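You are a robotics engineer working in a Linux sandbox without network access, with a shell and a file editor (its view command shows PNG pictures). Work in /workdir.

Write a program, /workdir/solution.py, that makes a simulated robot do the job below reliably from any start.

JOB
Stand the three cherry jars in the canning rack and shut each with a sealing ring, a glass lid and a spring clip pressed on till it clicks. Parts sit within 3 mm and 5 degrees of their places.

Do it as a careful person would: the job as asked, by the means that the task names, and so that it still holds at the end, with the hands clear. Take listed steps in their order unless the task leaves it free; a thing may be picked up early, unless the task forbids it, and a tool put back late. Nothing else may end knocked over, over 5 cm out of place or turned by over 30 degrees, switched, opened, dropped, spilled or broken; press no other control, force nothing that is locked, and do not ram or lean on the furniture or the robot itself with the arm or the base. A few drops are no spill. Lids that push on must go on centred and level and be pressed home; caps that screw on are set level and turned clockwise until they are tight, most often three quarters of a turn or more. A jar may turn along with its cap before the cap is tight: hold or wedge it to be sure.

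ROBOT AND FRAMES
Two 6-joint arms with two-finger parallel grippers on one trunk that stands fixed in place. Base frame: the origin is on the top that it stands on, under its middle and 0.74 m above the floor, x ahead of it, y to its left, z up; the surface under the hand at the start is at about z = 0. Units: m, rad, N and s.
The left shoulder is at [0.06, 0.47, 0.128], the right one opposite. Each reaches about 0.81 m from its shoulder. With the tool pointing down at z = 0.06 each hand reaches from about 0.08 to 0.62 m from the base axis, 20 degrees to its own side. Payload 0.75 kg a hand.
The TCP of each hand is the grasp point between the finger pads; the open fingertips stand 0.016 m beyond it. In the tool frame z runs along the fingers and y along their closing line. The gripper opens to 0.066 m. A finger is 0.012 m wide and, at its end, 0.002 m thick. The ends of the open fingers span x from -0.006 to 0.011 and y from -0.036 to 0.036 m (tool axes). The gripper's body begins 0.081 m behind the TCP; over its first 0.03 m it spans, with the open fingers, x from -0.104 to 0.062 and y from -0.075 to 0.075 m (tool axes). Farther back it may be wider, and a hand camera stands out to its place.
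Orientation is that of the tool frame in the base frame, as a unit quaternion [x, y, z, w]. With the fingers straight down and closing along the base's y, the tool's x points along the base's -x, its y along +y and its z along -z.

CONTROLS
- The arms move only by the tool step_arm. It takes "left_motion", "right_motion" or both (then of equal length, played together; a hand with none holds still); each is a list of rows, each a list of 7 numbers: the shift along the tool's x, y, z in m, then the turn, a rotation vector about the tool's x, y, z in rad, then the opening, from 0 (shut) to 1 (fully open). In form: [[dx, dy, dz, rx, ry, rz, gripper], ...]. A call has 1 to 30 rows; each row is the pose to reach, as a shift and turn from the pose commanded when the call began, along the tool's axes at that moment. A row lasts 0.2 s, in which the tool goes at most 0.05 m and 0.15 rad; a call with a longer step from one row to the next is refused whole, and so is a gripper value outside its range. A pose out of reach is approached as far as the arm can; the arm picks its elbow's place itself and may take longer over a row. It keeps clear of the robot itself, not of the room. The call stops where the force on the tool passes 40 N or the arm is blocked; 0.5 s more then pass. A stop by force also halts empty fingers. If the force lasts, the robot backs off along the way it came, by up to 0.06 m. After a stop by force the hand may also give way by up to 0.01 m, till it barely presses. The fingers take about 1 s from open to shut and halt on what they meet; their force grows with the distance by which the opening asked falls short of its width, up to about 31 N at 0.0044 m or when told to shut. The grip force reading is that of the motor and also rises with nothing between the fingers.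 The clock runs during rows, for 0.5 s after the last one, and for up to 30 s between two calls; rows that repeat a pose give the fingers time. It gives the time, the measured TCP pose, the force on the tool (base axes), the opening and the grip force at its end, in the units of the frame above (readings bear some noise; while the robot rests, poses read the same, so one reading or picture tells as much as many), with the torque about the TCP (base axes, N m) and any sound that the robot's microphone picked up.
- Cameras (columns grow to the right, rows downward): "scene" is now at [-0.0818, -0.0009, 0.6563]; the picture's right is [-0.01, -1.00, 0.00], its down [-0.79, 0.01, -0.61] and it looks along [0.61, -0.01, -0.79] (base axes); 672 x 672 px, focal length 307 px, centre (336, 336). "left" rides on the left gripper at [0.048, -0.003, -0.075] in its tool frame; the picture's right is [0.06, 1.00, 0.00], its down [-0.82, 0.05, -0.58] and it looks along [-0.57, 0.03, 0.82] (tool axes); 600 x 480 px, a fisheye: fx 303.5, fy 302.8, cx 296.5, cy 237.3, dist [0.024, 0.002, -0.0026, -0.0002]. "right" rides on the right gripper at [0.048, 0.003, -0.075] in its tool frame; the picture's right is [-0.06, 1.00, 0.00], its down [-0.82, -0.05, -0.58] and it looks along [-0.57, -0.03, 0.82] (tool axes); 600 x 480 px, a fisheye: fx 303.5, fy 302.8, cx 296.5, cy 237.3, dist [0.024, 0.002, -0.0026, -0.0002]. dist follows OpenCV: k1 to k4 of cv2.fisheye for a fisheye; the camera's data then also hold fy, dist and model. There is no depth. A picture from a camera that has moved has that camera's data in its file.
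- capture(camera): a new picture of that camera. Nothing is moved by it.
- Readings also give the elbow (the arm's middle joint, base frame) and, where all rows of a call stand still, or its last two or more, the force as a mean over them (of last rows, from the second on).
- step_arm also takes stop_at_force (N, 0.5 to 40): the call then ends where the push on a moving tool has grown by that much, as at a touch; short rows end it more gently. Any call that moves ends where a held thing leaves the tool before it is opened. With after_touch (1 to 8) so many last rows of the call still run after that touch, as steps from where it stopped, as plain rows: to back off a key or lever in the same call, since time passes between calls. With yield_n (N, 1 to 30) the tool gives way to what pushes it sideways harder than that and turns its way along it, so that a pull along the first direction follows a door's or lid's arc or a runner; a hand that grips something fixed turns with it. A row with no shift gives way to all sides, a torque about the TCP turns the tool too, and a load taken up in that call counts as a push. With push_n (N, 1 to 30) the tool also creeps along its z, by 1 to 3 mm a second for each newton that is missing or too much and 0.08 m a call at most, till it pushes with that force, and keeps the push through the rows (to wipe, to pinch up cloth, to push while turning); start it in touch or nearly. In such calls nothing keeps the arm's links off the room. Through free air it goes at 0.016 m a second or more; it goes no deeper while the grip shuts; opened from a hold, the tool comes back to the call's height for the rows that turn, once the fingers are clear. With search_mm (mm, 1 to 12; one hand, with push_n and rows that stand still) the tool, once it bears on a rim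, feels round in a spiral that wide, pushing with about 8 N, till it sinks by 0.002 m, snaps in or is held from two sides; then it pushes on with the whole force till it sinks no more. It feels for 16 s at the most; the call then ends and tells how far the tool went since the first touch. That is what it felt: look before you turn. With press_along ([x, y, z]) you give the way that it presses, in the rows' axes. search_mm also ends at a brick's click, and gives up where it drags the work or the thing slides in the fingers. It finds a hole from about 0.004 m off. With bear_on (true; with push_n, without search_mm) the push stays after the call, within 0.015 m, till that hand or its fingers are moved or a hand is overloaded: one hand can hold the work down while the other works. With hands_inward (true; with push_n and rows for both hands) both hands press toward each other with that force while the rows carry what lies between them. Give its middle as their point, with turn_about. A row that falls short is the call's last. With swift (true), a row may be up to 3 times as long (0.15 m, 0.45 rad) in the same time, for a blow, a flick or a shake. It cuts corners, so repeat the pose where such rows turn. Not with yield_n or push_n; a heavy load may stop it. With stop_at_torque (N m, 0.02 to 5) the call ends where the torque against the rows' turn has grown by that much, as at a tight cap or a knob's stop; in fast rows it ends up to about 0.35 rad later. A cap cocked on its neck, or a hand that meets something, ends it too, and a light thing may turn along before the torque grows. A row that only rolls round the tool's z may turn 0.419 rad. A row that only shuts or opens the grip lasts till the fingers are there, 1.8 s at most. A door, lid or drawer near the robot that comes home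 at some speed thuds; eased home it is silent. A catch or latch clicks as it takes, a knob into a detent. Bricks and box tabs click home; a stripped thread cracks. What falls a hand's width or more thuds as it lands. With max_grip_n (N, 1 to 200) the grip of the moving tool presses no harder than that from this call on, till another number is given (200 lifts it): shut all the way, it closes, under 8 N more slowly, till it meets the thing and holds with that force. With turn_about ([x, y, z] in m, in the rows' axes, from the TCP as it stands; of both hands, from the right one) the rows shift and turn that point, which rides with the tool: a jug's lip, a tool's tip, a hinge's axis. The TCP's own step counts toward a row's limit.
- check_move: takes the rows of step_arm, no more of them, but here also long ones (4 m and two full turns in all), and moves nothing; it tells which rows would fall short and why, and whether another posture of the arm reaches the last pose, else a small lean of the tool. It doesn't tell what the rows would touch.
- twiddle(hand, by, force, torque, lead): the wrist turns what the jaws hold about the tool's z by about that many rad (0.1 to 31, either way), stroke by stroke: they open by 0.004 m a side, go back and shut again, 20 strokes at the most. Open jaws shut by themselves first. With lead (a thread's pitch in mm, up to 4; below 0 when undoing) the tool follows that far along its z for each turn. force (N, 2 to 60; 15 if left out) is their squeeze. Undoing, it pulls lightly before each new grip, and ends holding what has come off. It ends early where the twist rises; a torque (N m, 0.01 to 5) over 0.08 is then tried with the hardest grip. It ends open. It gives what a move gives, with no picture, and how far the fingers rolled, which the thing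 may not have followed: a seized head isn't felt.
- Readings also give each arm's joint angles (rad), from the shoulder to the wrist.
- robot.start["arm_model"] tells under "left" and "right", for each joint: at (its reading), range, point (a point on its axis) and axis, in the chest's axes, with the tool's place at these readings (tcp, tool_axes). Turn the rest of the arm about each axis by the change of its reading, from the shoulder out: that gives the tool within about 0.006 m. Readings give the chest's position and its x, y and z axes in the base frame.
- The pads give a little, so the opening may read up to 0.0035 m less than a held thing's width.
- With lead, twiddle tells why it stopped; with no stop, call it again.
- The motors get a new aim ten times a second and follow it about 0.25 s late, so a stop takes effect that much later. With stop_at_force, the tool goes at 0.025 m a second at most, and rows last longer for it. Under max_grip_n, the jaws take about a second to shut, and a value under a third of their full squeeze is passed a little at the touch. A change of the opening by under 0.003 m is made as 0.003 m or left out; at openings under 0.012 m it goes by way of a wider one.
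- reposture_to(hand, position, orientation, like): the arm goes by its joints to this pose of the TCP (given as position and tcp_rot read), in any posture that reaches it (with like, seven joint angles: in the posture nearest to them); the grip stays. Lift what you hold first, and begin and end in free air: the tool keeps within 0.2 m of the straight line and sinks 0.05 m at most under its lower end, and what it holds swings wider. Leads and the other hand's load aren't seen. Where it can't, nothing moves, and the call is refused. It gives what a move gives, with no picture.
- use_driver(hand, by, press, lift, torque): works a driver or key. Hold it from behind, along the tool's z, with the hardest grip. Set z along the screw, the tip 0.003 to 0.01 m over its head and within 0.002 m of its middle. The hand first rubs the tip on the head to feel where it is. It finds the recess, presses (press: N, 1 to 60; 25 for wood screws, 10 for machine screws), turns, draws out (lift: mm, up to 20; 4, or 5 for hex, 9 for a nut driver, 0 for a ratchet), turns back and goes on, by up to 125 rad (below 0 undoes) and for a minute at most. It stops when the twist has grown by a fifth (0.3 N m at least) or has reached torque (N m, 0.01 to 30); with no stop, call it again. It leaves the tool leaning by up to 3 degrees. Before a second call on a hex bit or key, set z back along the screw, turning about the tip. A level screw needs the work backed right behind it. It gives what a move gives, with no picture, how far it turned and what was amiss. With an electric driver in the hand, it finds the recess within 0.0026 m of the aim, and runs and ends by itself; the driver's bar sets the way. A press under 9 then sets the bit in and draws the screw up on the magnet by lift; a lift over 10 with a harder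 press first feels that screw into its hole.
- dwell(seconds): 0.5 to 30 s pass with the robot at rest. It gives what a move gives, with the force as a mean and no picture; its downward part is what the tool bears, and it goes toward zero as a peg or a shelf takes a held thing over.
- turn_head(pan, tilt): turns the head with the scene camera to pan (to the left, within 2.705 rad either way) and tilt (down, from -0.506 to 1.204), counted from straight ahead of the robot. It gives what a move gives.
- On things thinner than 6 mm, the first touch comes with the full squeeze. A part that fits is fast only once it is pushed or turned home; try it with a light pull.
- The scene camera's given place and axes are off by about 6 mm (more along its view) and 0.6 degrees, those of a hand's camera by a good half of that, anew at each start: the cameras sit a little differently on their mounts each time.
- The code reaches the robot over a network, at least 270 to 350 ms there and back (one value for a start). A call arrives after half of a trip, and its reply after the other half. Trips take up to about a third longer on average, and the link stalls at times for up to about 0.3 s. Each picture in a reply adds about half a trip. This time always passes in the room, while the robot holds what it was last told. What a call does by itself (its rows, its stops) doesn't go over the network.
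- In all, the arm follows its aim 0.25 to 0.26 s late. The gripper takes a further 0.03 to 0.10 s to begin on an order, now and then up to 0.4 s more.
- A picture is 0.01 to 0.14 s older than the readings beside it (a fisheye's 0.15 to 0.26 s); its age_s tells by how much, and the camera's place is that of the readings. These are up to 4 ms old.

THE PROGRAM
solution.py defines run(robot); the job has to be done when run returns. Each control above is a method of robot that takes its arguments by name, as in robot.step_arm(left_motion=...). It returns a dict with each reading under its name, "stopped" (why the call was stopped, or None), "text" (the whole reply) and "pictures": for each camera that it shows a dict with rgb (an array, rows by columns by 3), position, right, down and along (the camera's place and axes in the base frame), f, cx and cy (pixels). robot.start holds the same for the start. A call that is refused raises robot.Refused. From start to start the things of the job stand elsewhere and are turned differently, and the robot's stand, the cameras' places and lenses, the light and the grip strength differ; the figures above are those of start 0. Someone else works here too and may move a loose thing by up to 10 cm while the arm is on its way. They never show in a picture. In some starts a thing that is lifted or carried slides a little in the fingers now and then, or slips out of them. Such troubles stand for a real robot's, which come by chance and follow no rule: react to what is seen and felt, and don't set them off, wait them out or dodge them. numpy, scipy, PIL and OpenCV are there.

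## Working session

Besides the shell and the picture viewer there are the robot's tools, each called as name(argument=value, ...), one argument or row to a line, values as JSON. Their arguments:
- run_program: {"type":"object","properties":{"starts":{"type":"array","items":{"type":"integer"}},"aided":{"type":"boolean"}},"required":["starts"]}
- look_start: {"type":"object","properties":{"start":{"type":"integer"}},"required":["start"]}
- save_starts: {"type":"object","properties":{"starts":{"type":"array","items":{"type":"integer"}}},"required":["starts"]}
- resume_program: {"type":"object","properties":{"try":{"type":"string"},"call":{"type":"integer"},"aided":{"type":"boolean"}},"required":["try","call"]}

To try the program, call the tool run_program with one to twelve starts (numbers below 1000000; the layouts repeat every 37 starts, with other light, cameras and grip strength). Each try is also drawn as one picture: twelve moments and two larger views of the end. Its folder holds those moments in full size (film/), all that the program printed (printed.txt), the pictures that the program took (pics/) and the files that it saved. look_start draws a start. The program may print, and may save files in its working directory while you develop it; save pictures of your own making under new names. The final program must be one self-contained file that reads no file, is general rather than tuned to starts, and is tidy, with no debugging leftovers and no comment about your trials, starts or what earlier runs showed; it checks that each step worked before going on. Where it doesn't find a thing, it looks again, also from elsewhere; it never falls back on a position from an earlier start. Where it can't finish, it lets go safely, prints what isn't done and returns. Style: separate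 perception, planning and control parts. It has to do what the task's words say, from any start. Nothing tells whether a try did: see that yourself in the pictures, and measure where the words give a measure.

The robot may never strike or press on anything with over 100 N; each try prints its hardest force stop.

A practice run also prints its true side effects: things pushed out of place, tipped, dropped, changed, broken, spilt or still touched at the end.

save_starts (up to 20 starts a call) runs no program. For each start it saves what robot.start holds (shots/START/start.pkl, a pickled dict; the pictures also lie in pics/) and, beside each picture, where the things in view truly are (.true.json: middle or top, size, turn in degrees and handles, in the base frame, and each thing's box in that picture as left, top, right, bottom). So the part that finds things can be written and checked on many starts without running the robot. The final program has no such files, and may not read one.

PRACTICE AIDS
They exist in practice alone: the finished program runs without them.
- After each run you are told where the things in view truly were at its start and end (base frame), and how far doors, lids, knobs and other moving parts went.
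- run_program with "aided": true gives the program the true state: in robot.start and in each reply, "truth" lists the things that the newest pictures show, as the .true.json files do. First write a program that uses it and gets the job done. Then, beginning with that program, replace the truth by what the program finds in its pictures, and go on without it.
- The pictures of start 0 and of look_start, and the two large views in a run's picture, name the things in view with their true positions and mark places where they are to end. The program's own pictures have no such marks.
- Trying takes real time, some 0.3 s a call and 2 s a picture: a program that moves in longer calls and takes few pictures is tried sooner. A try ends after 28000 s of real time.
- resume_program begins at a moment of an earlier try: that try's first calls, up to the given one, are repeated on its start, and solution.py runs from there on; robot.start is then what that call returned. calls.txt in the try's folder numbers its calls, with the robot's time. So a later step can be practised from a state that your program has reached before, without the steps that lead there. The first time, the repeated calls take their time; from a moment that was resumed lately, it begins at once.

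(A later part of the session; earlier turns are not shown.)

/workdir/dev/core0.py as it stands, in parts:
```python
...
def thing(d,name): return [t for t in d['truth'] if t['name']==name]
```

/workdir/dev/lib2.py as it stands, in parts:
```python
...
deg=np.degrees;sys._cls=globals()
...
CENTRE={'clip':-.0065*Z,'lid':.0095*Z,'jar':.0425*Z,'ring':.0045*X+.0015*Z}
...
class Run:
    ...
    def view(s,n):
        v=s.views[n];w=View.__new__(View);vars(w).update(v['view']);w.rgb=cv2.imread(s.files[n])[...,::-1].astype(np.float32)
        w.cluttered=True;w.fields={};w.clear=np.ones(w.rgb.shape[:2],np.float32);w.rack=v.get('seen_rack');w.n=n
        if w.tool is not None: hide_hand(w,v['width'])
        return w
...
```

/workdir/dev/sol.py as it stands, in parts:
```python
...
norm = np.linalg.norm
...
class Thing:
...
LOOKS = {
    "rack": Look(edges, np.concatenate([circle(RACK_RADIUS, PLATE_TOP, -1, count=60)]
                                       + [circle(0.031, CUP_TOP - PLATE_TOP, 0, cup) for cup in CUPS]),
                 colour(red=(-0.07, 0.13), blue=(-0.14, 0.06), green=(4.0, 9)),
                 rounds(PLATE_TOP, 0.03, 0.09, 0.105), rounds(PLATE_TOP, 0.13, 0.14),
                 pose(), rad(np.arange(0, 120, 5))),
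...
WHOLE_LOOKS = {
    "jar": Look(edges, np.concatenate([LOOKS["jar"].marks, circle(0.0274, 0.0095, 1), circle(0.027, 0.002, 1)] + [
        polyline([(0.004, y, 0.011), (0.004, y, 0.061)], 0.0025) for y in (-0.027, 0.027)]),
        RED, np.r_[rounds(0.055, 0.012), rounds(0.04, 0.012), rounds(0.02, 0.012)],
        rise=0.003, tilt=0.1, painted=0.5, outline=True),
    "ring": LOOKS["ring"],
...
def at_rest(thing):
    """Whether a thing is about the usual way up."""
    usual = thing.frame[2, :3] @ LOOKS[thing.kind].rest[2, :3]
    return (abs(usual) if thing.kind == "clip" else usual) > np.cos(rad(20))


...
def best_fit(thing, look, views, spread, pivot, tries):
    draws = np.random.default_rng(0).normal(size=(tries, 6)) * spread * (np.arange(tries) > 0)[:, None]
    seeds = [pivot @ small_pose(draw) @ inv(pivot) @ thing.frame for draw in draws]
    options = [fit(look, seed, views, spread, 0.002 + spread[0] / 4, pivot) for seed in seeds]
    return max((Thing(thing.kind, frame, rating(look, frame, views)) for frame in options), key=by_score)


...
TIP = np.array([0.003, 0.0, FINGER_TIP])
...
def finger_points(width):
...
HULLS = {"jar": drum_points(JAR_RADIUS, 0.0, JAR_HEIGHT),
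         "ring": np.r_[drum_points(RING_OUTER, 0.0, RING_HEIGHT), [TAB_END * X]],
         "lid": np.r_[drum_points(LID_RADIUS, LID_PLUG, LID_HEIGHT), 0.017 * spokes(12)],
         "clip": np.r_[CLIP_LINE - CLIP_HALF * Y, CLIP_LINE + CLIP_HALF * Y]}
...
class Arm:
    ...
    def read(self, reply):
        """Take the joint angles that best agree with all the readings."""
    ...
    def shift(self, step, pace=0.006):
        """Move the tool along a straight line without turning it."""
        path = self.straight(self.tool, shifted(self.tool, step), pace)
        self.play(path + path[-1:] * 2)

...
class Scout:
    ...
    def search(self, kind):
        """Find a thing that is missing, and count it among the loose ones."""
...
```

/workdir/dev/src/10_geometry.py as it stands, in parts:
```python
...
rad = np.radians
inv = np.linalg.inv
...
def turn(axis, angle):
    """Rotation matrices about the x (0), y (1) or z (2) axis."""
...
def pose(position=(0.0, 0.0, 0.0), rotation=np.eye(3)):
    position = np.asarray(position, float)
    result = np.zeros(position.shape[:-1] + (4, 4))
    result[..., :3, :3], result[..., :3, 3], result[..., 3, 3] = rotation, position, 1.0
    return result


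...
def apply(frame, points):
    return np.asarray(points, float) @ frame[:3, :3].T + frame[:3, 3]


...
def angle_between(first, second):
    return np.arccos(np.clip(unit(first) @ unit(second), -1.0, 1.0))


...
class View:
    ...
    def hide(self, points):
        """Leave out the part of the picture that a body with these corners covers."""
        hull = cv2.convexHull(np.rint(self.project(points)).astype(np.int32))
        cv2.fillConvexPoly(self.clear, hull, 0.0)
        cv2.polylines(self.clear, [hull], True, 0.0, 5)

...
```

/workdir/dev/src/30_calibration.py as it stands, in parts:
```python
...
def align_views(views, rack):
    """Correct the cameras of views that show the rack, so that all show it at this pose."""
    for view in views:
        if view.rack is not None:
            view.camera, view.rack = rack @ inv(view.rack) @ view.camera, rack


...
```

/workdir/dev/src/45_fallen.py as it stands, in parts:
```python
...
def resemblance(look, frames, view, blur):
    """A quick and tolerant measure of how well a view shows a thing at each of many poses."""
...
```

```bash
cd /workdir; python3 - <<'E'
import re,glob,numpy as np,collections
S=collections.defaultdict(list)
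for d in sorted(glob.glob('runs/0[34]*/trace.txt')):
    if int(d[5:8])<30: continue
    kind=None;first=True
    for l in open(d):
        m=re.search(r'inspect (\w+) [lr] \d',l)
        if m: kind=m[1]
        if ' picked ' in l: first=True
        m=re.search(r'^ *(\d+).*held ([\d.-]+) shift \[([^\]]*)\] rot \[([^\]]*)\].*tilt (\d+) err \[([^\]]*)\] T\(tilt (\d+)',l)
        if m and first:
            first=False
            e=np.array(m[6].split(),float);sh=np.array(m[3].split(),float);S[kind].append((float(m[2]),np.linalg.norm(e),np.linalg.norm(sh),d[5:17],int(m[1]),e,sh,m[5],m[7]))
for k,v in S.items():
    sc=np.array([x[0] for x in v]);print(k,len(v),'score pct',np.percentile(sc,[1,5,25,50]).round(2),'shift pct',np.percentile([x[2] for x in v],[50,90,99,100]).round(1))
    for x in v:
        if (x[1]>6.5 and x[1]<45) or x[0]<.2: print('   ',x[3],x[4],x[0],'err',x[5],'shift',x[6],'tilt',x[7],x[8])
E
```

```text
jar 364 score pct [0.1  0.22 0.41 0.48] shift pct [0.8 2.1 4.  4.8]
    031_start10/ 145 0.11 err [ 0.8 -0.2 -0.4] shift [-0.8 -0.1 -0.2] tilt 0 0
    032_start45/ 142 0.03 err [-1.1  0.5  0.3] shift [-0.7  0.1 -0.5] tilt 0 1
    036_start65/ 197 0.11 err [ 1.8 -0.7  0.1] shift [ 0.7  0.1 -1.8] tilt 8 8
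    036_start65/ 222 0.1 err [-0.4 -4.  -4.6] shift [-0.7 -0.1  3.8] tilt 2 10
    036_start65/ 249 0.16 err [ 1.6 -0.2  0. ] shift [-0.  -0.   0.7] tilt 7 7
    036_start65/ 275 0.18 err [ 1.5 -0.8 -0.4] shift [ 0.   0.  -0.9] tilt 7 7
    036_start65/ 302 0.19 err [ 1.5 -0.5  0.3] shift [ 0.9 -0.   0.9] tilt 8 9
    036_start65/ 327 0.21 err [-1.3 -6.7  3.7] shift [-3.8  0.1 -1.3] tilt 3 6
    036_start71/ 153 0.11 err [ 6.3 -6.3 -5.5] shift [ 3.4  0.4 -1.8] tilt 8 51
    037_start76/ 151 0.36 err [-0.2  0.  17.7] shift [ 0.2 -0.   1.3] tilt 1 0
    037_start79/ 125 0.34 err [ 0.2  1.3 21.8] shift [ 1.8  0.1 -1.4] tilt 3 5
    044_start105 407 0.24 err [ 3.2 -1.4 18.1] shift [3.  0.2 3.8] tilt 8 11
    044_start105 1124 0.25 err [ 0.   0.7 18.9] shift [2.4 0.  4.1] tilt 6 5
    044_start106 868 0.22 err [8.8 4.1 1.2] shift [ 0.1  0.3 -2.2] tilt 0 90
    044_start106 915 0.48 err [-10.6 -18.9   0.2] shift [ 0.6  0.  -2.8] tilt 15 90
    044_start106 947 0.31 err [-10.2 -18.   -1.1] shift [ 0.8  0.  -0.2] tilt 1 1
    044_start107 191 0.12 err [-0.6 -0.5  3.7] shift [-2.5 -0.2  1.8] tilt 4 74
    045_start111 365 0.02 err [-0.2 -0.5 -0.3] shift [-0.5  0.1 -0.9] tilt 0 0
    045_start111 533 0.09 err [0.2 0.1 0. ] shift [-0.2 -0.1  0.1] tilt 1 0
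    045_start113 1245 0.19 err [-0.5  0.4 -0.1] shift [-0.5 -0.1 -0.2] tilt 0 0
    045_start121 347 0.06 err [-0.5  2.3 -2.2] shift [-4.2 -0.1  2.1] tilt 6 1
    046_start125 118 0.17 err [ 2.  -2.4 22.9] shift [ 0.8 -0.3  1.3] tilt 5 4
    046_start127 167 0.18 err [0.  0.  0.1] shift [-0.3  0.1 -1.1] tilt 1 0
ring 359 score pct [0.49 0.66 0.74 0.77] shift pct [1.2 2.3 4.2 5. ]
    032_start5/t 348 0.17 err [-1.9 -1.9 -8.5] shift [ 0.5  0.4 -2.1] tilt 1 26
    044_start103 356 0.51 err [-1.9 -6.5 -0.8] shift [ 2.4  0.1 -2. ] tilt 1 2
    044_start104 307 0.5 err [ 5.2 -6.6 -0.3] shift [ 3.3  0.1 -1. ] tilt 1 0
    044_start105 1259 0.64 err [ 8.9 -2.3  0.2] shift [-1.9 -0.1 -0.9] tilt 1 178
    044_start108 739 0.55 err [ -1.2 -18.6  -1.1] shift [-2.4  0.6  2.9] tilt 9 152
    045_start113 1065 0.28 err [ 0.9  5.5 -9.7] shift [ 2.6  0.3 -3. ] tilt 8 30
    045_start122 342 0.2 err [ -4.9 -11.8   0.2] shift [-3.8 -0.3 -1.9] tilt 7 45
lid 324 score pct [0.11 0.24 0.31 0.38] shift pct [1.4 3.1 6.6 9.4]
    035_start52/ 469 0.34 err [ 3.9  2.4 -7.6] shift [-5.2 -0.2 -4.7] tilt 3 12
    037_start78/ 349 0.32 err [ 8.9 -5.4 -2.8] shift [-1.4 -0.1  1.3] tilt 17 102
    044_start106 738 0.18 err [-98.6  43.   21.9] shift [-5.1  0.3 -2. ] tilt 11 0
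    044_start110 529 0.26 err [  0.2  -3.9 -15.5] shift [-0.3 -0.1 -1.3] tilt 1 24
    044_start110 678 0.31 err [  1.7  -1.3 -10.9] shift [-6.1 -0.1 -3.3] tilt 5 6
    045_start113 487 0.26 err [ 6.9 -4.8 -2.3] shift [-0.6 -0.2 -0.7] tilt 17 96
    045_start114 359 0.06 err [ 1.1 -3.7  3.9] shift [ 0.  -0.7  0.1] tilt 41 43
    045_start116 396 0.09 err [2.2 1.4 4.3] shift [ 3.1 -0.7  0.2] tilt 40 43
    045_start119 1231 0.06 err [-2.8  4.2 -2.8] shift [ 0.3 -0.4  0.9] tilt 39 131
    045_start122 536 0.03 err [ 1.9 -0.7  3.6] shift [ 1.2  0.  -2. ] tilt 7 102
clip 675 score pct [0.12 0.27 0.39 0.43] shift pct [1.6 3.1 5.3 6.1]
    034_start38/ 608 0.05 err [ 4.2  9.1 -1.3] shift [-2.6 -0.   0.3] tilt 1 90
    035_start51/ 658 0.09 err [-3.  -2.1  0.7] shift [-2.3 -0.1 -1.2] tilt 1 94
    035_start54/ 627 0.05 err [7.  0.2 2.1] shift [ 1.7  0.  -1.5] tilt 1 90
    036_start74/ 656 0.55 err [  8.  -10.8   2. ] shift [ 0.7 -0.4 -1.3] tilt 1 90
    037_start75/ 732 0.11 err [ 1.8  5.3 -0.1] shift [-4.8 -0.  -3. ] tilt 1 91
    038_start87/ 540 0.18 err [-2.1  0.5  1.1] shift [-0.3  0.3 -2.2] tilt 2 91
    038_start87/ 604 0.12 err [-0.9 -0.7  0.8] shift [-0.4  0.  -0.4] tilt 1 90
    038_start94/ 872 0.09 err [-2.1 -0.8 -0.1] shift [-1.3 -0.1  0.9] tilt 2 89
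    038_start96/ 875 0.16 err [3.9 3.7 0.7] shift [ 1.9  0.4 -1.7] tilt 1 90
    044_start103 680 0.18 err [-0.4 -1.3  0.7] shift [-2.  -0.1 -1.2] tilt 1 90
    044_start106 891 0.25 err [ -5.3 -31.3  -6.1] shift [5.6 0.4 2.5] tilt 7 33
    045_start112 812 0.01 err [1.8 4.6 0.4] shift [-4.9 -0.  -2.1] tilt 1 90
    045_start116 554 0.19 err [0.4 1.6 1.3] shift [ 1.  -0.2 -2.5] tilt 0 91
    045_start119 700 0.13 err [ 1.5 -0.9  1.3] shift [ 1.4 -0.1 -3. ] tilt 1 93
    046_start125 750 0.09 err [3.2 2.1 6.9] shift [ 3.9  0.3 -0.3] tilt 6 114
```

```bash
cd /workdir/dev; export OMP_NUM_THREADS=1; grep -n "def small_pose" -A6 src/10_geometry.py; grep -n "def align_views" -A16 src/30_calibration.py; cat > g14.py <<'E'
# held parts: near fit against wide search
exec(open('/workdir/dev/lib2.py').read())
import re,time
def wide(thing,views,tool,look,spread):
    pivot=tool@pose(TIP);depth=.03 if thing.kind=='jar' else .012
    x,z,a=np.meshgrid(np.arange(-.012,.0121,.003),np.arange(-.009,depth+.001,.003),rad(np.arange(-48,49,6)))
    frames=pivot@pose(np.c_[x.ravel(),0*x.ravel(),z.ravel()],turn(1,a.ravel()))@inv(pivot)@thing.frame
    hints=np.mean([resemblance(look,frames,v,.0015) for v in views],0)
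    return max((best_fit(Thing(thing.kind,frames[k]),look,views,spread,pivot,1) for k in np.argsort(-hints)[:8]),key=by_score)
rng=np.random.default_rng(0)
for d in sorted(glob.glob('/workdir/runs/'+sys.argv[1]+'/trace.txt')):
    R=None;kind=None
    for l in open(d):
        m=re.search(r'^ *(\d+).*held ([\d.-]+) shift.* at \[([^\]]*)\] tilt (\d+) err \[([^\]]*)\] T\(tilt (\d+)',l)
        if not m: continue
        e=np.array(m[5].split(),float);odd=6.5<norm(e)<45 or float(m[2])<.2
        if norm(e)>45 or not(odd or rng.uniform()<float(sys.argv[2])): continue
        R=R or Run(d[:-10]);n=int(m[1]);ns=[x for x in R.views if x<=n];v=R.views[ns[-1]]
        if not v['loads'] or v['side'] not in v['loads']: continue
        kind,frame,tool=v['loads'][v['side']];V=[R.view(ns[-1])]
        if v['tag'][-1]=='aim' and kind!='ring':
            if R.views[ns[-2]]['tag'][-1]!='aim': continue
            h=R.view(ns[-2]);fingers=np.r_[finger_points(v['width']),[(-0.06,y,-0.06) for y in(-.08,.08)]]
            sign=np.sign((h.eye-apply(frame,HULLS[kind].mean(0)))@tool[:3,1]);h.hide(apply(tool,fingers[fingers[:,1]*sign>=0]));V=[h]+V
        if v['tag'][-1]=='aim':
            if v.get('seen_rack') is None: continue
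            align_views(V,v['seen_rack'])
        th=Thing(kind,frame);true=np.array(m[3].split(),float)-e
        look=LOOKS['clip'] if kind=='clip' and at_rest(th) else WHOLE_LOOKS[kind];spread=np.array([.002,.0004,.002,.01,.06,.02])
        a=best_fit(th,look,V,spread,tool@pose(TIP),9);t=time.time();b=wide(th,V,tool,look,spread);t=time.time()-t
        f=lambda x:'%.2f err %4.1f tilt %3.0f'%(x.score,norm(apply(x.frame,CENTRE[kind])*1e3-true),deg(angle_between(x.frame[:3,2],Z)))
        print('odd' if odd else 'ord',d[14:26],n,kind,len(V),'prior err %4.1f'%norm(apply(frame,CENTRE[kind])*1e3-true),'| near',f(a),'| wide',f(b),'| T',m[6],'gain %.2f'%(b.score-a.score),'%.1fs'%t,flush=True)
E
timeout 570 sh -c 'python3 g14.py "03[4-8]*" 0.1 > o_x.txt 2>&1 & python3 g14.py "04[4-6]*" 0.12 > o_b.txt 2>&1; wait'; cat o_x.txt o_b.txt > o_h.txt; grep -c ord o_h.txt; grep -v ^ord o_h.txt | sort -k4,4 -s; echo; awk '$1=="ord" && $(NF-1)>0.03' o_h.txt
```

```text
67:def small_pose(six):
68-    """The pose for a shift (first three numbers) and a rotation vector (last three)."""
69-    return pose(six[:3], from_rotvec(six[3:]))
70-
71-
72-def flat_pose(x, y, z, yaw):
73-    return pose((x, y, z), turn(2, yaw))
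79:def align_views(views, rack):
80-    """Correct the cameras of views that show the rack, so that all show it at this pose."""
81-    for view in views:
82-        if view.rack is not None:
83-            view.camera, view.rack = rack @ inv(view.rack) @ view.camera, rack
84-
85-
86-def slopes(function, at, steps):
87-    """A function's value and its derivatives by finite differences."""
88-    value = function(at)
89-    return value, np.transpose([(function(at + step) - value) / step.sum() for step in np.diag(steps)])
90-
91-
92-class Calibration:
93-    """Fits both arms' errors and the rack's place to the holes that the hand cameras saw."""
94-
95-    PIXEL_NOISE = 0.25
133
odd 034_start38/ 608 clip 1 prior err 12.8 | near 0.01 err 15.8 tilt  88 | wide 0.21 err  4.8 tilt 122 | T 90 gain 0.20 0.1s
odd 035_start51/ 658 clip 1 prior err  5.9 | near 0.05 err  7.5 tilt  95 | wide 0.20 err 19.0 tilt 124 | T 94 gain 0.15 0.1s
odd 035_start54/ 627 clip 1 prior err  7.3 | near 0.01 err  6.9 tilt  95 | wide 0.17 err  8.6 tilt  67 | T 90 gain 0.16 0.1s
odd 036_start74/ 656 clip 1 prior err 13.9 | near 0.54 err 13.8 tilt  89 | wide 0.51 err 14.1 tilt  89 | T 90 gain -0.04 0.1s
odd 036_start74/ 663 clip 1 prior err 22.4 | near 0.47 err 22.5 tilt  91 | wide 0.47 err 22.4 tilt  91 | T 91 gain -0.00 0.1s
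odd 037_start75/ 732 clip 1 prior err 11.0 | near 0.04 err  8.3 tilt  91 | wide 0.18 err  3.9 tilt 118 | T 91 gain 0.14 0.1s
odd 038_start87/ 540 clip 1 prior err  2.3 | near 0.18 err  2.7 tilt  91 | wide 0.19 err 14.4 tilt  95 | T 91 gain 0.01 0.1s
odd 038_start87/ 604 clip 1 prior err  1.3 | near 0.12 err  1.2 tilt  89 | wide 0.12 err  1.2 tilt  89 | T 90 gain -0.00 0.1s
odd 038_start94/ 872 clip 1 prior err  3.6 | near 0.09 err  2.3 tilt  88 | wide 0.15 err 14.8 tilt  88 | T 89 gain 0.06 0.1s
odd 038_start96/ 875 clip 1 prior err  2.4 | near 0.16 err  5.3 tilt  89 | wide 0.20 err 15.0 tilt  89 | T 90 gain 0.05 0.1s
odd 044_start103 680 clip 1 prior err  2.7 | near 0.18 err  2.0 tilt  91 | wide 0.21 err  2.1 tilt  91 | T 90 gain 0.03 0.1s
odd 044_start106 891 clip 1 prior err 26.4 | near 0.25 err 32.5 tilt   7 | wide 0.30 err 39.3 tilt  14 | T 33 gain 0.05 0.1s
odd 045_start112 812 clip 1 prior err 10.2 | near 0.01 err  4.8 tilt  89 | wide 0.24 err  3.3 tilt 113 | T 90 gain 0.23 0.1s
odd 045_start116 554 clip 1 prior err  1.3 | near 0.19 err  2.3 tilt  90 | wide 0.19 err  1.5 tilt 100 | T 91 gain 0.00 0.1s
odd 045_start119 700 clip 1 prior err  0.8 | near 0.13 err  2.4 tilt  90 | wide 0.10 err  3.4 tilt  95 | T 93 gain -0.03 0.1s
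odd 046_start125 750 clip 1 prior err  7.9 | near 0.09 err  7.8 tilt  85 | wide 0.16 err  9.1 tilt 137 | T 114 gain 0.07 0.1s
odd 036_start65/ 197 jar 1 prior err  2.8 | near 0.10 err  2.2 tilt   8 | wide 0.27 err 19.0 tilt  47 | T 8 gain 0.17 0.2s
odd 036_start65/ 222 jar 1 prior err  3.2 | near 0.10 err  6.6 tilt   2 | wide 0.21 err 19.6 tilt  46 | T 10 gain 0.11 0.2s
odd 036_start65/ 249 jar 1 prior err  2.0 | near 0.17 err  7.0 tilt   2 | wide 0.21 err 21.4 tilt  46 | T 7 gain 0.04 0.2s
odd 036_start65/ 275 jar 1 prior err  2.6 | near 0.15 err  1.7 tilt   7 | wide 0.20 err 21.9 tilt  48 | T 7 gain 0.06 0.1s
odd 036_start65/ 302 jar 1 prior err  2.5 | near 0.26 err 12.0 tilt   7 | wide 0.22 err 22.8 tilt  46 | T 9 gain -0.03 0.1s
odd 036_start65/ 327 jar 1 prior err  3.3 | near 0.25 err 11.4 tilt   8 | wide 0.30 err 19.0 tilt  19 | T 6 gain 0.05 0.2s
odd 036_start71/ 153 jar 2 prior err 15.4 | near 0.09 err  9.2 tilt   5 | wide 0.40 err  1.1 tilt  50 | T 51 gain 0.31 0.3s
odd 036_start71/ 165 jar 2 prior err 16.8 | near 0.06 err 12.1 tilt   9 | wide 0.32 err  2.6 tilt  55 | T 60 gain 0.26 0.3s
odd 036_start71/ 179 jar 2 prior err 18.9 | near 0.07 err 16.9 tilt   2 | wide 0.23 err  1.9 tilt  54 | T 65 gain 0.16 0.3s
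odd 037_start76/ 151 jar 2 prior err 18.7 | near 0.26 err 17.5 tilt   1 | wide 0.54 err  1.3 tilt   1 | T 0 gain 0.27 0.2s
odd 037_start79/ 125 jar 2 prior err 20.7 | near 0.28 err 21.7 tilt   3 | wide 0.51 err  1.0 tilt   5 | T 5 gain 0.23 0.2s
odd 037_start79/ 138 jar 2 prior err 20.7 | near 0.23 err 17.9 tilt   5 | wide 0.51 err  0.7 tilt   4 | T 4 gain 0.28 0.2s
odd 044_start105 407 jar 2 prior err 23.1 | near 0.23 err 18.5 tilt   8 | wide 0.42 err  2.2 tilt  11 | T 11 gain 0.18 0.3s
odd 044_start105 426 jar 2 prior err 17.0 | near 0.23 err 12.2 tilt   4 | wide 0.38 err  0.4 tilt   4 | T 5 gain 0.15 0.3s
odd 044_start105 1124 jar 2 prior err 23.1 | near 0.24 err 18.8 tilt   6 | wide 0.48 err  1.2 tilt   6 | T 5 gain 0.23 0.3s
odd 044_start105 1137 jar 2 prior err 18.6 | near 0.25 err 18.4 tilt   2 | wide 0.48 err  0.6 tilt   5 | T 5 gain 0.23 0.3s
odd 044_start105 1154 jar 2 prior err 18.6 | near 0.27 err 17.7 tilt   1 | wide 0.46 err  1.2 tilt   7 | T 8 gain 0.19 0.3s
odd 044_start105 1167 jar 1 prior err 16.4 | near 0.27 err 13.4 tilt   1 | wide 0.47 err  2.1 tilt   6 | T 6 gain 0.20 0.2s
odd 044_start106 868 jar 1 prior err 10.3 | near 0.22 err 10.2 tilt  90 | wide 0.16 err 20.7 tilt  89 | T 90 gain -0.06 0.1s
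odd 044_start106 915 jar 1 prior err 22.4 | near 0.48 err 21.4 tilt  90 | wide 0.48 err 21.4 tilt  90 | T 90 gain 0.00 0.1s
odd 044_start106 947 jar 1 prior err 21.2 | near 0.31 err 20.8 tilt   1 | wide 0.19 err 28.1 tilt   4 | T 1 gain -0.12 0.2s
odd 044_start106 1062 jar 1 prior err  2.9 | near 0.08 err  1.6 tilt   5 | wide 0.20 err 15.4 tilt   4 | T 6 gain 0.12 0.2s
odd 044_start106 1109 jar 2 prior err  2.1 | near 0.19 err  0.9 tilt   5 | wide 0.17 err  0.9 tilt   5 | T 4 gain -0.02 0.4s
odd 044_start106 1118 jar 1 prior err  2.5 | near 0.14 err  1.5 tilt   4 | wide 0.12 err  1.6 tilt   4 | T 3 gain -0.02 0.2s
odd 044_start106 1322 jar 2 prior err  4.2 | near 0.16 err  1.6 tilt  10 | wide 0.17 err  1.8 tilt  10 | T 9 gain 0.00 0.3s
odd 044_start106 1342 jar 1 prior err  2.9 | near 0.14 err  1.5 tilt   4 | wide 0.33 err 21.2 tilt   1 | T 4 gain 0.18 0.2s
odd 044_start106 1379 jar 2 prior err  3.9 | near 0.15 err  1.1 tilt   9 | wide 0.14 err  1.2 tilt   9 | T 9 gain -0.00 0.3s
odd 044_start106 1456 jar 1 prior err  4.2 | near 0.01 err  2.9 tilt   3 | wide 0.01 err 17.2 tilt   0 | T 3 gain 0.00 0.2s
odd 044_start106 1566 jar 2 prior err  2.5 | near 0.16 err  1.0 tilt   4 | wide 0.15 err  1.3 tilt   6 | T 6 gain -0.01 0.2s
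odd 044_start107 191 jar 1 prior err  5.1 | near 0.12 err  3.5 tilt  94 | wide 0.20 err 13.5 tilt 112 | T 74 gain 0.08 0.1s
odd 045_start111 365 jar 1 prior err  1.7 | near 0.02 err  0.7 tilt   0 | wide 0.08 err  2.9 tilt   5 | T 0 gain 0.06 0.1s
odd 045_start111 533 jar 1 prior err  0.2 | near 0.09 err  0.3 tilt   1 | wide 0.13 err 19.8 tilt   4 | T 0 gain 0.04 0.1s
odd 045_start113 1245 jar 2 prior err  0.9 | near 0.20 err  0.6 tilt   0 | wide 0.13 err 29.3 tilt   8 | T 0 gain -0.07 0.2s
odd 045_start121 347 jar 1 prior err  1.8 | near 0.06 err  3.2 tilt   6 | wide 0.07 err  5.9 tilt   7 | T 1 gain 0.01 0.1s
odd 046_start125 118 jar 2 prior err 24.4 | near 0.17 err 23.1 tilt   5 | wide 0.40 err  1.5 tilt   4 | T 4 gain 0.23 0.2s
odd 046_start125 132 jar 2 prior err 26.8 | near 0.04 err 25.6 tilt   5 | wide 0.41 err  1.5 tilt  21 | T 22 gain 0.36 0.2s
odd 046_start125 147 jar 2 prior err 26.4 | near 0.01 err 20.0 tilt   6 | wide 0.42 err  0.9 tilt  33 | T 33 gain 0.41 0.2s
odd 046_start125 160 jar 1 prior err 28.9 | near 0.00 err 27.4 tilt   2 | wide 0.22 err 10.5 tilt  40 | T 43 gain 0.22 0.1s
odd 046_start127 167 jar 2 prior err  0.9 | near 0.18 err  0.7 tilt   1 | wide 0.14 err 30.4 tilt   1 | T 0 gain -0.04 0.2s
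odd 035_start52/ 469 lid 2 prior err 10.9 | near 0.22 err 10.9 tilt   1 | wide 0.25 err  4.1 tilt   5 | T 12 gain 0.04 0.3s
odd 037_start78/ 349 lid 1 prior err 12.7 | near 0.29 err 10.7 tilt  73 | wide 0.32 err  8.6 tilt  99 | T 102 gain 0.02 0.1s
odd 044_start110 529 lid 2 prior err 17.8 | near 0.26 err 16.6 tilt   1 | wide 0.22 err 27.4 tilt  34 | T 24 gain -0.04 0.2s
odd 044_start110 536 lid 1 prior err 45.8 | near 0.11 err 43.8 tilt   8 | wide 0.12 err 51.5 tilt  41 | T 9 gain 0.02 0.1s
odd 044_start110 678 lid 2 prior err 15.6 | near 0.31 err 10.7 tilt   6 | wide 0.32 err 20.3 tilt  14 | T 6 gain 0.01 0.2s
odd 044_start110 683 lid 1 prior err 20.7 | near 0.29 err 19.7 tilt   1 | wide 0.28 err 27.2 tilt   1 | T 71 gain -0.01 0.1s
odd 045_start113 487 lid 1 prior err  8.0 | near 0.26 err  8.2 tilt  73 | wide 0.24 err 12.1 tilt  72 | T 96 gain -0.01 0.1s
odd 045_start114 359 lid 1 prior err  5.8 | near 0.06 err  5.5 tilt  41 | wide 0.04 err  5.5 tilt  40 | T 43 gain -0.03 0.1s
odd 045_start116 396 lid 1 prior err  7.7 | near 0.09 err  5.1 tilt  40 | wide 0.05 err 10.7 tilt  40 | T 43 gain -0.04 0.1s
odd 045_start119 1231 lid 1 prior err  6.5 | near 0.06 err  5.7 tilt  39 | wide 0.03 err 24.2 tilt  39 | T 131 gain -0.03 0.1s
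odd 045_start122 536 lid 1 prior err  1.5 | near 0.03 err  3.7 tilt  83 | wide 0.22 err  4.4 tilt 103 | T 102 gain 0.19 0.1s
odd 044_start103 356 ring 1 prior err  3.9 | near 0.51 err  6.3 tilt   1 | wide 0.50 err  6.6 tilt   1 | T 2 gain -0.01 0.1s
odd 044_start104 307 ring 1 prior err  5.5 | near 0.50 err  8.5 tilt   1 | wide 0.50 err  8.6 tilt   0 | T 0 gain -0.00 0.1s
odd 044_start105 1259 ring 1 prior err  7.1 | near 0.64 err  8.7 tilt   1 | wide 0.63 err  8.7 tilt   1 | T 178 gain -0.01 0.1s
odd 044_start108 739 ring 1 prior err 17.4 | near 0.55 err 18.6 tilt   9 | wide 0.69 err 17.6 tilt  25 | T 152 gain 0.14 0.1s
odd 045_start113 1065 ring 1 prior err 17.3 | near 0.28 err 10.8 tilt   8 | wide 0.40 err  5.6 tilt  25 | T 30 gain 0.11 0.1s
odd 045_start122 342 ring 1 prior err 13.2 | near 0.20 err 12.9 tilt   7 | wide 0.68 err 12.9 tilt  43 | T 45 gain 0.49 0.1s

ord 038_start88/ 121 jar 2 prior err  1.5 | near 0.22 err  1.2 tilt   0 | wide 0.29 err 31.2 tilt   2 | T 1 gain 0.07 0.2s
ord 044_start106 308 jar 1 prior err  2.5 | near 0.28 err  2.3 tilt   0 | wide 0.37 err 21.1 tilt   2 | T 0 gain 0.09 0.1s
ord 045_start113 1190 jar 1 prior err  0.9 | near 0.33 err  0.6 tilt   1 | wide 0.38 err 19.6 tilt   2 | T 1 gain 0.05 0.1s
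```

```bash
cd /workdir/dev; sed -n '/^class Planner/,/^def viewing_pose/p' src/50_planning.py; for r in 037_start76 037_start79 044_start105 036_start71; do grep -B8 -m1 -E "^ *(151|125|407|153) .*held" ../runs/$r/trace.txt | grep -E "shut|picked|carry|held" | cut -c1-120; done; grep -h -A1 "shut w 5[345]" ../runs/046*/trace.txt | grep -v "^--" | awk '{printf "%s ", $5; if (NR%2==0) print ""}' | sort | uniq -c | sort -rn | head -20
```

```text
class Planner:
    """Collision checks and paths for one arm with its fingers and load as they are."""

    JOINT_MARGINS = np.array([0.12, 0.12, 0.12, 0.12, 0.12, 0.06])
    LEAST_ELBOW, LEAST_WRIST = 0.5, 0.25
    MOST_FOREARM_ROLL = 1.75
    MARGIN, LOADED_MARGIN = 0.025, 0.017
    LINK_RADIUS = 0.045
    GUARD_RADIUS = 0.122  # the robot itself keeps its hands this far from their feet
    STEPS = np.array([0.03, 0.03, 0.04, 0.08, 0.08, 0.12])
    GRID = np.array([0.025, 0.025, 0.0125])

    def __init__(self, model, obstacles, width=FULL_OPENING, load=None):
        self.model, self.obstacles = model, obstacles
        self.upright, self.most_tilt = Z, np.pi
        self.points, self.room = hand_points(width, load)
        self.bare = len(self.points) - (0 if load is None else len(load))
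        foot = model.nominal.shoulder * (1, 1, 0)
        self.guard = Rod(foot, foot + 0.04 * Z, self.GUARD_RADIUS)
        self.low = model.nominal.low + self.JOINT_MARGINS
        self.high = model.nominal.high - self.JOINT_MARGINS
        self.low[[2, 3, 4]] = self.LEAST_ELBOW, -self.MOST_FOREARM_ROLL, self.LEAST_WRIST
        self.high[3] = self.MOST_FOREARM_ROLL

    def allowed(self, q, slack=0.0):
        return np.all((q >= self.low - slack) & (q <= self.high + slack), -1)

    def clearance(self, path):
        """The least gap to anything, for each set of joint angles."""
        path = np.atleast_2d(path)
        elbow, wrist, read = self.model.nominal.chain(path)
        tools = self.model.tool(path)
        hand, as_read = spread_out(tools, self.points), spread_out(read, self.points)
        shares = np.linspace(0, 1.05, 8)[:, None]
        forearm = elbow[:, None] + shares * (wrist - elbow)[:, None]
        upper_arm = Rod(self.model.nominal.shoulder, elbow[:, None], self.LINK_RADIUS)
        gaps = (np.minimum(hand[..., 2] + 0.002, upper_arm.distance(hand)) - self.room).min(1)
        gaps = np.minimum(gaps, self.guard.distance(as_read[:, :self.bare]).min(1))
        probes = np.concatenate([forearm, (tools[:, :3, 3] - 0.06 * tools[:, :3, 2])[:, None]], 1)
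        for shape in self.obstacles:
            distances = shape.distance(probes)
            gaps = np.minimum(gaps, distances[:, :-1].min(1) - self.LINK_RADIUS)
            near = distances[:, -1] < gaps + 0.16
            if near.any():
                gaps[near] = np.minimum(gaps[near], (shape.distance(hand[near]) - self.room).min(1))
        return gaps

    def _levelled(self, path):
        """The same places of the wrist with the hand turned so that its load tilts no more than it may."""
        if self.most_tilt >= np.pi:
            return path
        tools = self.model.tool(path)
        up = tools[:, :3, :3] @ self.upright
        excess = np.maximum(np.arccos(np.clip(up[:, 2:], -1, 1)) - self.most_tilt, 0)
        axes = Rotation.from_rotvec(np.nan_to_num(unit(np.cross(up, Z)) * excess)).as_matrix() @ tools[:, :3, :3]
        return self.model.joints(
            pose(tools[:, :3, 3] + Kinematics.HAND * (axes[:, :, 2] - tools[:, :3, 2]), axes))

    def _between(self, first, second):
        count = int(np.nan_to_num(np.abs(second - first) / self.STEPS).max()) + 2
        return self._levelled(np.linspace(first, second, count))

    def _free(self, first, second, room):
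        path = self._between(first, second)
        return (self.allowed(path[1:-1], self.JOINT_MARGINS).all() and np.abs(np.diff(path, axis=0)).max() < 0.3
                and (self.clearance(path) > room(path)).all())

    def route(self, start, goal):
        """Joint angles along a free path, which keeps less than the margin only near its ends."""
        tools, gaps = self.model.tool(np.array([start, goal])), self.clearance([start, goal])
        self.low, self.high = np.minimum(self.low, start), np.maximum(self.high, start)
        self.upright, loaded = tools[0, 2, :3], self.bare < len(self.points)
        margin = self.LOADED_MARGIN if loaded else self.MARGIN
        for growth, tilt in ((0.3, 0.02), (0.1, 0.15), (0.0, 0.35)):
            def room(path):
                away = norm(self.model.tool(path)[:, None, :3, 3] - tools[:, :3, 3], axis=2)
                return np.minimum(margin, (gaps - 0.002 + growth * np.maximum(away - 0.03, 0)).min(1))

            self.most_tilt = angle_between(self.upright, tools[1, 2, :3]) + tilt if loaded else np.pi
            far = norm(tools[1, :3, 3] - tools[0, :3, 3]) > 0.07
            for corners in itertools.chain(self._low_way(start, goal) if loaded and far else [],
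                                           self._ways(start, goal, room)):
                if all(self._free(a, b, room) for a, b in zip(corners, corners[1:])):
                    self._straighten(corners, room)
                    return np.concatenate([[start]] + [self._between(a, b)[1:] for a, b in zip(corners, corners[1:])])
        raise Trouble("there is no free way for the arm")

    def _low_way(self, start, goal):
        """Corners of the path on which a fall would do the load least harm: low, and over bare table."""
        centre = self.points[self.bare:].mean(0)
        tools = self.model.tool(self._levelled(np.linspace(start, goal, 30)))
        ends = np.array([apply(tool, centre) for tool in self.model.tool(np.array([start, goal]))])
        lines = map(np.arange, ends.min(0) - (0.125, 0.125, 0.0125), ends.max(0) + (0.13, 0.13, 0.09), self.GRID)
        places = np.r_[ends, np.stack(np.meshgrid(*lines), -1).reshape(-1, 3)]
        away = norm(places[:, None] - ends, axis=2)
        axes = tools[np.rint(29 * away[:, 0] / away.sum(1)).astype(int), :3, :3]
        q = np.r_[[start, goal], self.model.joints(pose(places - axes @ centre, axes))[2:]]
        usable = self.allowed(q, 0.05) | (np.arange(len(q)) < 2)
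        places, q = places[usable], q[usable]
        clutter = sum(ramp(shape.distance(places * (1, 1, 0) + 0.01 * Z), 0.04, 0.0) for shape in self.obstacles)
        price = 1 + places[:, 2] / 0.04 + 2 * clutter + (np.maximum(self.MARGIN - self.clearance(q), 0) / 0.0015) ** 2
        a, b = cKDTree(places / self.GRID).query_pairs(1.8, output_type="ndarray").T
        lengths = norm(places[a] - places[b], axis=1) + 0.02 * np.abs(q[a] - q[b]).sum(1)
        graph = coo_matrix(((price[a] + price[b]) * lengths + 1e-9, (a, b)), shape=(len(q), len(q)))
        onward, way = csgraph.dijkstra(graph, directed=False, indices=1, return_predecessors=True)[1], [0]
        while onward[way[-1]] >= 0:
            way.append(onward[way[-1]])
        return [list(q[way])] if way[-1] == 1 else []

    def _ways(self, start, goal, room):
        """Corners of paths to try: straight, over the top, then by way of random postures."""
        yield [start, goal]
        for lift in (0.07, 0.14, 0.22, 0.32, 0.45):
            yield [start, *self._levelled(np.array([start, goal]) + (0, -lift, 0, 0, lift / 2, 0)), goal]
        random, reached = np.random.default_rng(0), ([], [])
        for attempt in range(300):
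            end, spread = (start, goal)[attempt % 2], min(1.0, 0.1 + attempt / 100)
            stray = random.normal(size=6) * (0.5, 0.4, 0.4, 0.4, 0.4, 0.6) - (0, 0.5, 0.1, 0, -0.3, 0)
            via = end + random.uniform() ** 2 * (start + goal - 2 * end) + spread * stray
            via = self._levelled(np.clip(via, self.low, self.high)[None])[0]
            if not self.allowed(via) or self.clearance(via) <= room(via[None]):
                continue
            ahead, behind = (next((way for way in [[first]] + ways[-4:] if self._free(way[-1], via, room)), None)
                             for first, ways in zip((start, goal), reached))
            if ahead and behind:
                yield ahead + [via] + behind[::-1]
            for way, ways in zip((ahead, behind), reached):
                ways += [way + [via]] if way else []

    def _straighten(self, corners, room):
        for _, k in itertools.product(range(3), range(1, len(corners) - 1)):
            corner = self._levelled((corners[k - 1] + 6 * corners[k] + corners[k + 1])[None] / 8)[0]
            if self._free(corners[k - 1], corner, room) and self._free(corner, corners[k + 1], room):
                corners[k] = corner

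    def best(self, tools, near, margin, costs=0.0):
        """Joint angles for the cheapest of some tool poses that is in reach and clear, or None."""
        q = self.model.joints(np.array(tools))
        prices = np.where(self.allowed(q), travel(near, q) + strain(q) + costs, np.inf)
        return next((q[k] for k in np.argsort(prices)[:np.isfinite(prices).sum()]
                     if self.clearance(q[k])[0] > margin), None)

    def landing(self, tools, rise, costs=0.0, graze=0.0):
        """Cost and index of the cheapest tool pose that, entered from rise away, cuts into nothing by over graze."""
        leans = np.arccos(np.clip(-tools[:, 2, 2], -1, 1))
        prices = np.where(leans < 1.35, 0.3 * leans ** 2 + costs, np.inf)
        index = np.flatnonzero(np.isfinite(prices))
        index = index[(tools[index, 2, :3] @ self.points.T - self.room).min(1) + tools[index, 2, 3] > -0.002 - graze]
        best = (np.inf, None)
        if len(index) == 0:
            return best
        q, above = self.model.joints(tools[index]), self.model.joints((pose(rise) @ tools)[index])
        fits = self.allowed(q) & self.allowed(above) & (np.abs(above - q).max(1) < 0.7)
        prices = np.where(fits, prices[index] + strain(q), np.inf)
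        for k in np.argsort(prices):
            if prices[k] >= best[0]:
                break
            gap = self.clearance(np.linspace(q[k], above[k], 4)).min()
            if gap > -graze:
                best = min(best, (prices[k] + 60 * max(0.0, 0.005 - gap), index[k]))
        return best


def strain(q):
    """A price for postures that are stretched, twisted or near the straight wrist."""
    return (0.6 * np.maximum(0, 1.1 - q[..., 2]) + 0.05 * q[..., 3] ** 2
            + 0.5 * np.maximum(0, 0.6 - q[..., 4]) + 0.2 * np.maximum(0, np.abs(q[..., 5]) - 2.4))


def travel(first, second):
    """A rough price of moving between two sets of joint angles."""
    return np.abs(second - first) @ (0.3, 0.3, 0.2, 0.15, 0.1, 0.1)


SIGHT = unit(np.array([-0.25, 0.0, 1.0]))


def viewing_pose(model, target, distance, azimuth, slant, roll):
 144  329s    shut w 53.6
 145  331s picked w 53.6 hold [ 0.   0.  -0.9]
 145  331s    carry len 715 z [24 91 95 50 25 51 45]
 151  348s    held 0.36 shift [ 0.2 -0.   1.3] rot [0.2 0.6 0.5] at [304.  43.  85.] tilt 1 err [-0.2  0.  17.7] T(tilt 
 117  277s    shut w 54.3
 118  280s picked w 54.5 hold [ 0.1  0.  -0.1]
 118  280s    carry len 372 z [24 26 25 26 42 61 45]
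 125  298s    held 0.34 shift [ 1.8  0.1 -1.4] rot [ 0.1  3.5 -0.1] at [ 376. -156.   93.] tilt 3 err [ 0.2  1.3 21.8] T
 400  892s    shut w 54.1
 401  894s picked w 55.4 hold [ 0.6  0.  -0.6]
 401  894s    carry len 192 z [24 26 35 50 56 58 45]
 407  908s    held 0.24 shift [3.  0.2 3.8] rot [-0.3  8.6  2.4] at [329. -31.  89.] tilt 8 err [ 3.2 -1.4 18.1] T(tilt 
 146  333s    shut w 54.0
 147  336s picked w 54.0 hold [ 0.2  0.  -0.5]
 147  336s    carry len 420 z [24 25 34 59 63 62 45]
 153  350s    held 0.11 shift [ 3.4  0.4 -1.8] rot [0.  7.7 2.1] at [378.  -6.  86.] tilt 8 err [ 6.3 -6.3 -5.5] T(tilt 
     10 54.8 54.8 
     10 54.1 54.1 
      8 54.0 54.0 
      7 54.7 54.7 
      7 54.6 54.6 
      6 53.6 53.6 
      5 54.3 54.3 
      4 54.5 54.5 
      3 55.1 55.1 
      3 54.9 54.9 
      3 54.2 54.2 
      2 55.0 55.0 
      2 54.4 54.4 
      1 55.3 55.3 
      1 53.9 53.9 
      1 53.8 54.7 
      1 53.8 53.8 
      1 53.7 53.7 
      1 53.3 53.3 
```

```bash
cd /workdir; ls dev/src; wc -l dev/src/*; cp -r dev/src dev/src_old10; cat dev/g14.py
```

```text
10_geometry.py
20_parts.py
30_calibration.py
40_finding.py
45_fallen.py
50_planning.py
55_handling.py
60_control.py
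70_workcell.py
80_scout.py
90_job.py
   328 dev/src/10_geometry.py
    48 dev/src/20_parts.py
   149 dev/src/30_calibration.py
   382 dev/src/40_finding.py
   158 dev/src/45_fallen.py
   320 dev/src/50_planning.py
   397 dev/src/55_handling.py
   253 dev/src/60_control.py
    97 dev/src/70_workcell.py
   313 dev/src/80_scout.py
   314 dev/src/90_job.py
  2759 total
# held parts: near fit against wide search
exec(open('/workdir/dev/lib2.py').read())
import re,time
def wide(thing,views,tool,look,spread):
    pivot=tool@pose(TIP);depth=.03 if thing.kind=='jar' else .012
    x,z,a=np.meshgrid(np.arange(-.012,.0121,.003),np.arange(-.009,depth+.001,.003),rad(np.arange(-48,49,6)))
    frames=pivot@pose(np.c_[x.ravel(),0*x.ravel(),z.ravel()],turn(1,a.ravel()))@inv(pivot)@thing.frame
    hints=np.mean([resemblance(look,frames,v,.0015) for v in views],0)
    return max((best_fit(Thing(thing.kind,frames[k]),look,views,spread,pivot,1) for k in np.argsort(-hints)[:8]),key=by_score)
rng=np.random.default_rng(0)
for d in sorted(glob.glob('/workdir/runs/'+sys.argv[1]+'/trace.txt')):
    R=None;kind=None
    for l in open(d):
        m=re.search(r'^ *(\d+).*held ([\d.-]+) shift.* at \[([^\]]*)\] tilt (\d+) err \[([^\]]*)\] T\(tilt (\d+)',l)
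        if not m: continue
        e=np.array(m[5].split(),float);odd=6.5<norm(e)<45 or float(m[2])<.2
        if norm(e)>45 or not(odd or rng.uniform()<float(sys.argv[2])): continue
        R=R or Run(d[:-10]);n=int(m[1]);ns=[x for x in R.views if x<=n];v=R.views[ns[-1]]
        if not v['loads'] or v['side'] not in v['loads']: continue
        kind,frame,tool=v['loads'][v['side']];V=[R.view(ns[-1])]
        if v['tag'][-1]=='aim' and kind!='ring':
            if R.views[ns[-2]]['tag'][-1]!='aim': continue
            h=R.view(ns[-2]);fingers=np.r_[finger_points(v['width']),[(-0.06,y,-0.06) for y in(-.08,.08)]]
            sign=np.sign((h.eye-apply(frame,HULLS[kind].mean(0)))@tool[:3,1]);h.hide(apply(tool,fingers[fingers[:,1]*sign>=0]));V=[h]+V
        if v['tag'][-1]=='aim':
            if v.get('seen_rack') is None: continue
            align_views(V,v['seen_rack'])
        th=Thing(kind,frame);true=np.array(m[3].split(),float)-e
        look=LOOKS['clip'] if kind=='clip' and at_rest(th) else WHOLE_LOOKS[kind];spread=np.array([.002,.0004,.002,.01,.06,.02])
        a=best_fit(th,look,V,spread,tool@pose(TIP),9);t=time.time();b=wide(th,V,tool,look,spread);t=time.time()-t
        f=lambda x:'%.2f err %4.1f tilt %3.0f'%(x.score,norm(apply(x.frame,CENTRE[kind])*1e3-true),deg(angle_between(x.frame[:3,2],Z)))
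        print('odd' if odd else 'ord',d[14:26],n,kind,len(V),'prior err %4.1f'%norm(apply(frame,CENTRE[kind])*1e3-true),'| near',f(a),'| wide',f(b),'| T',m[6],'gain %.2f'%(b.score-a.score),'%.1fs'%t,flush=True)
```

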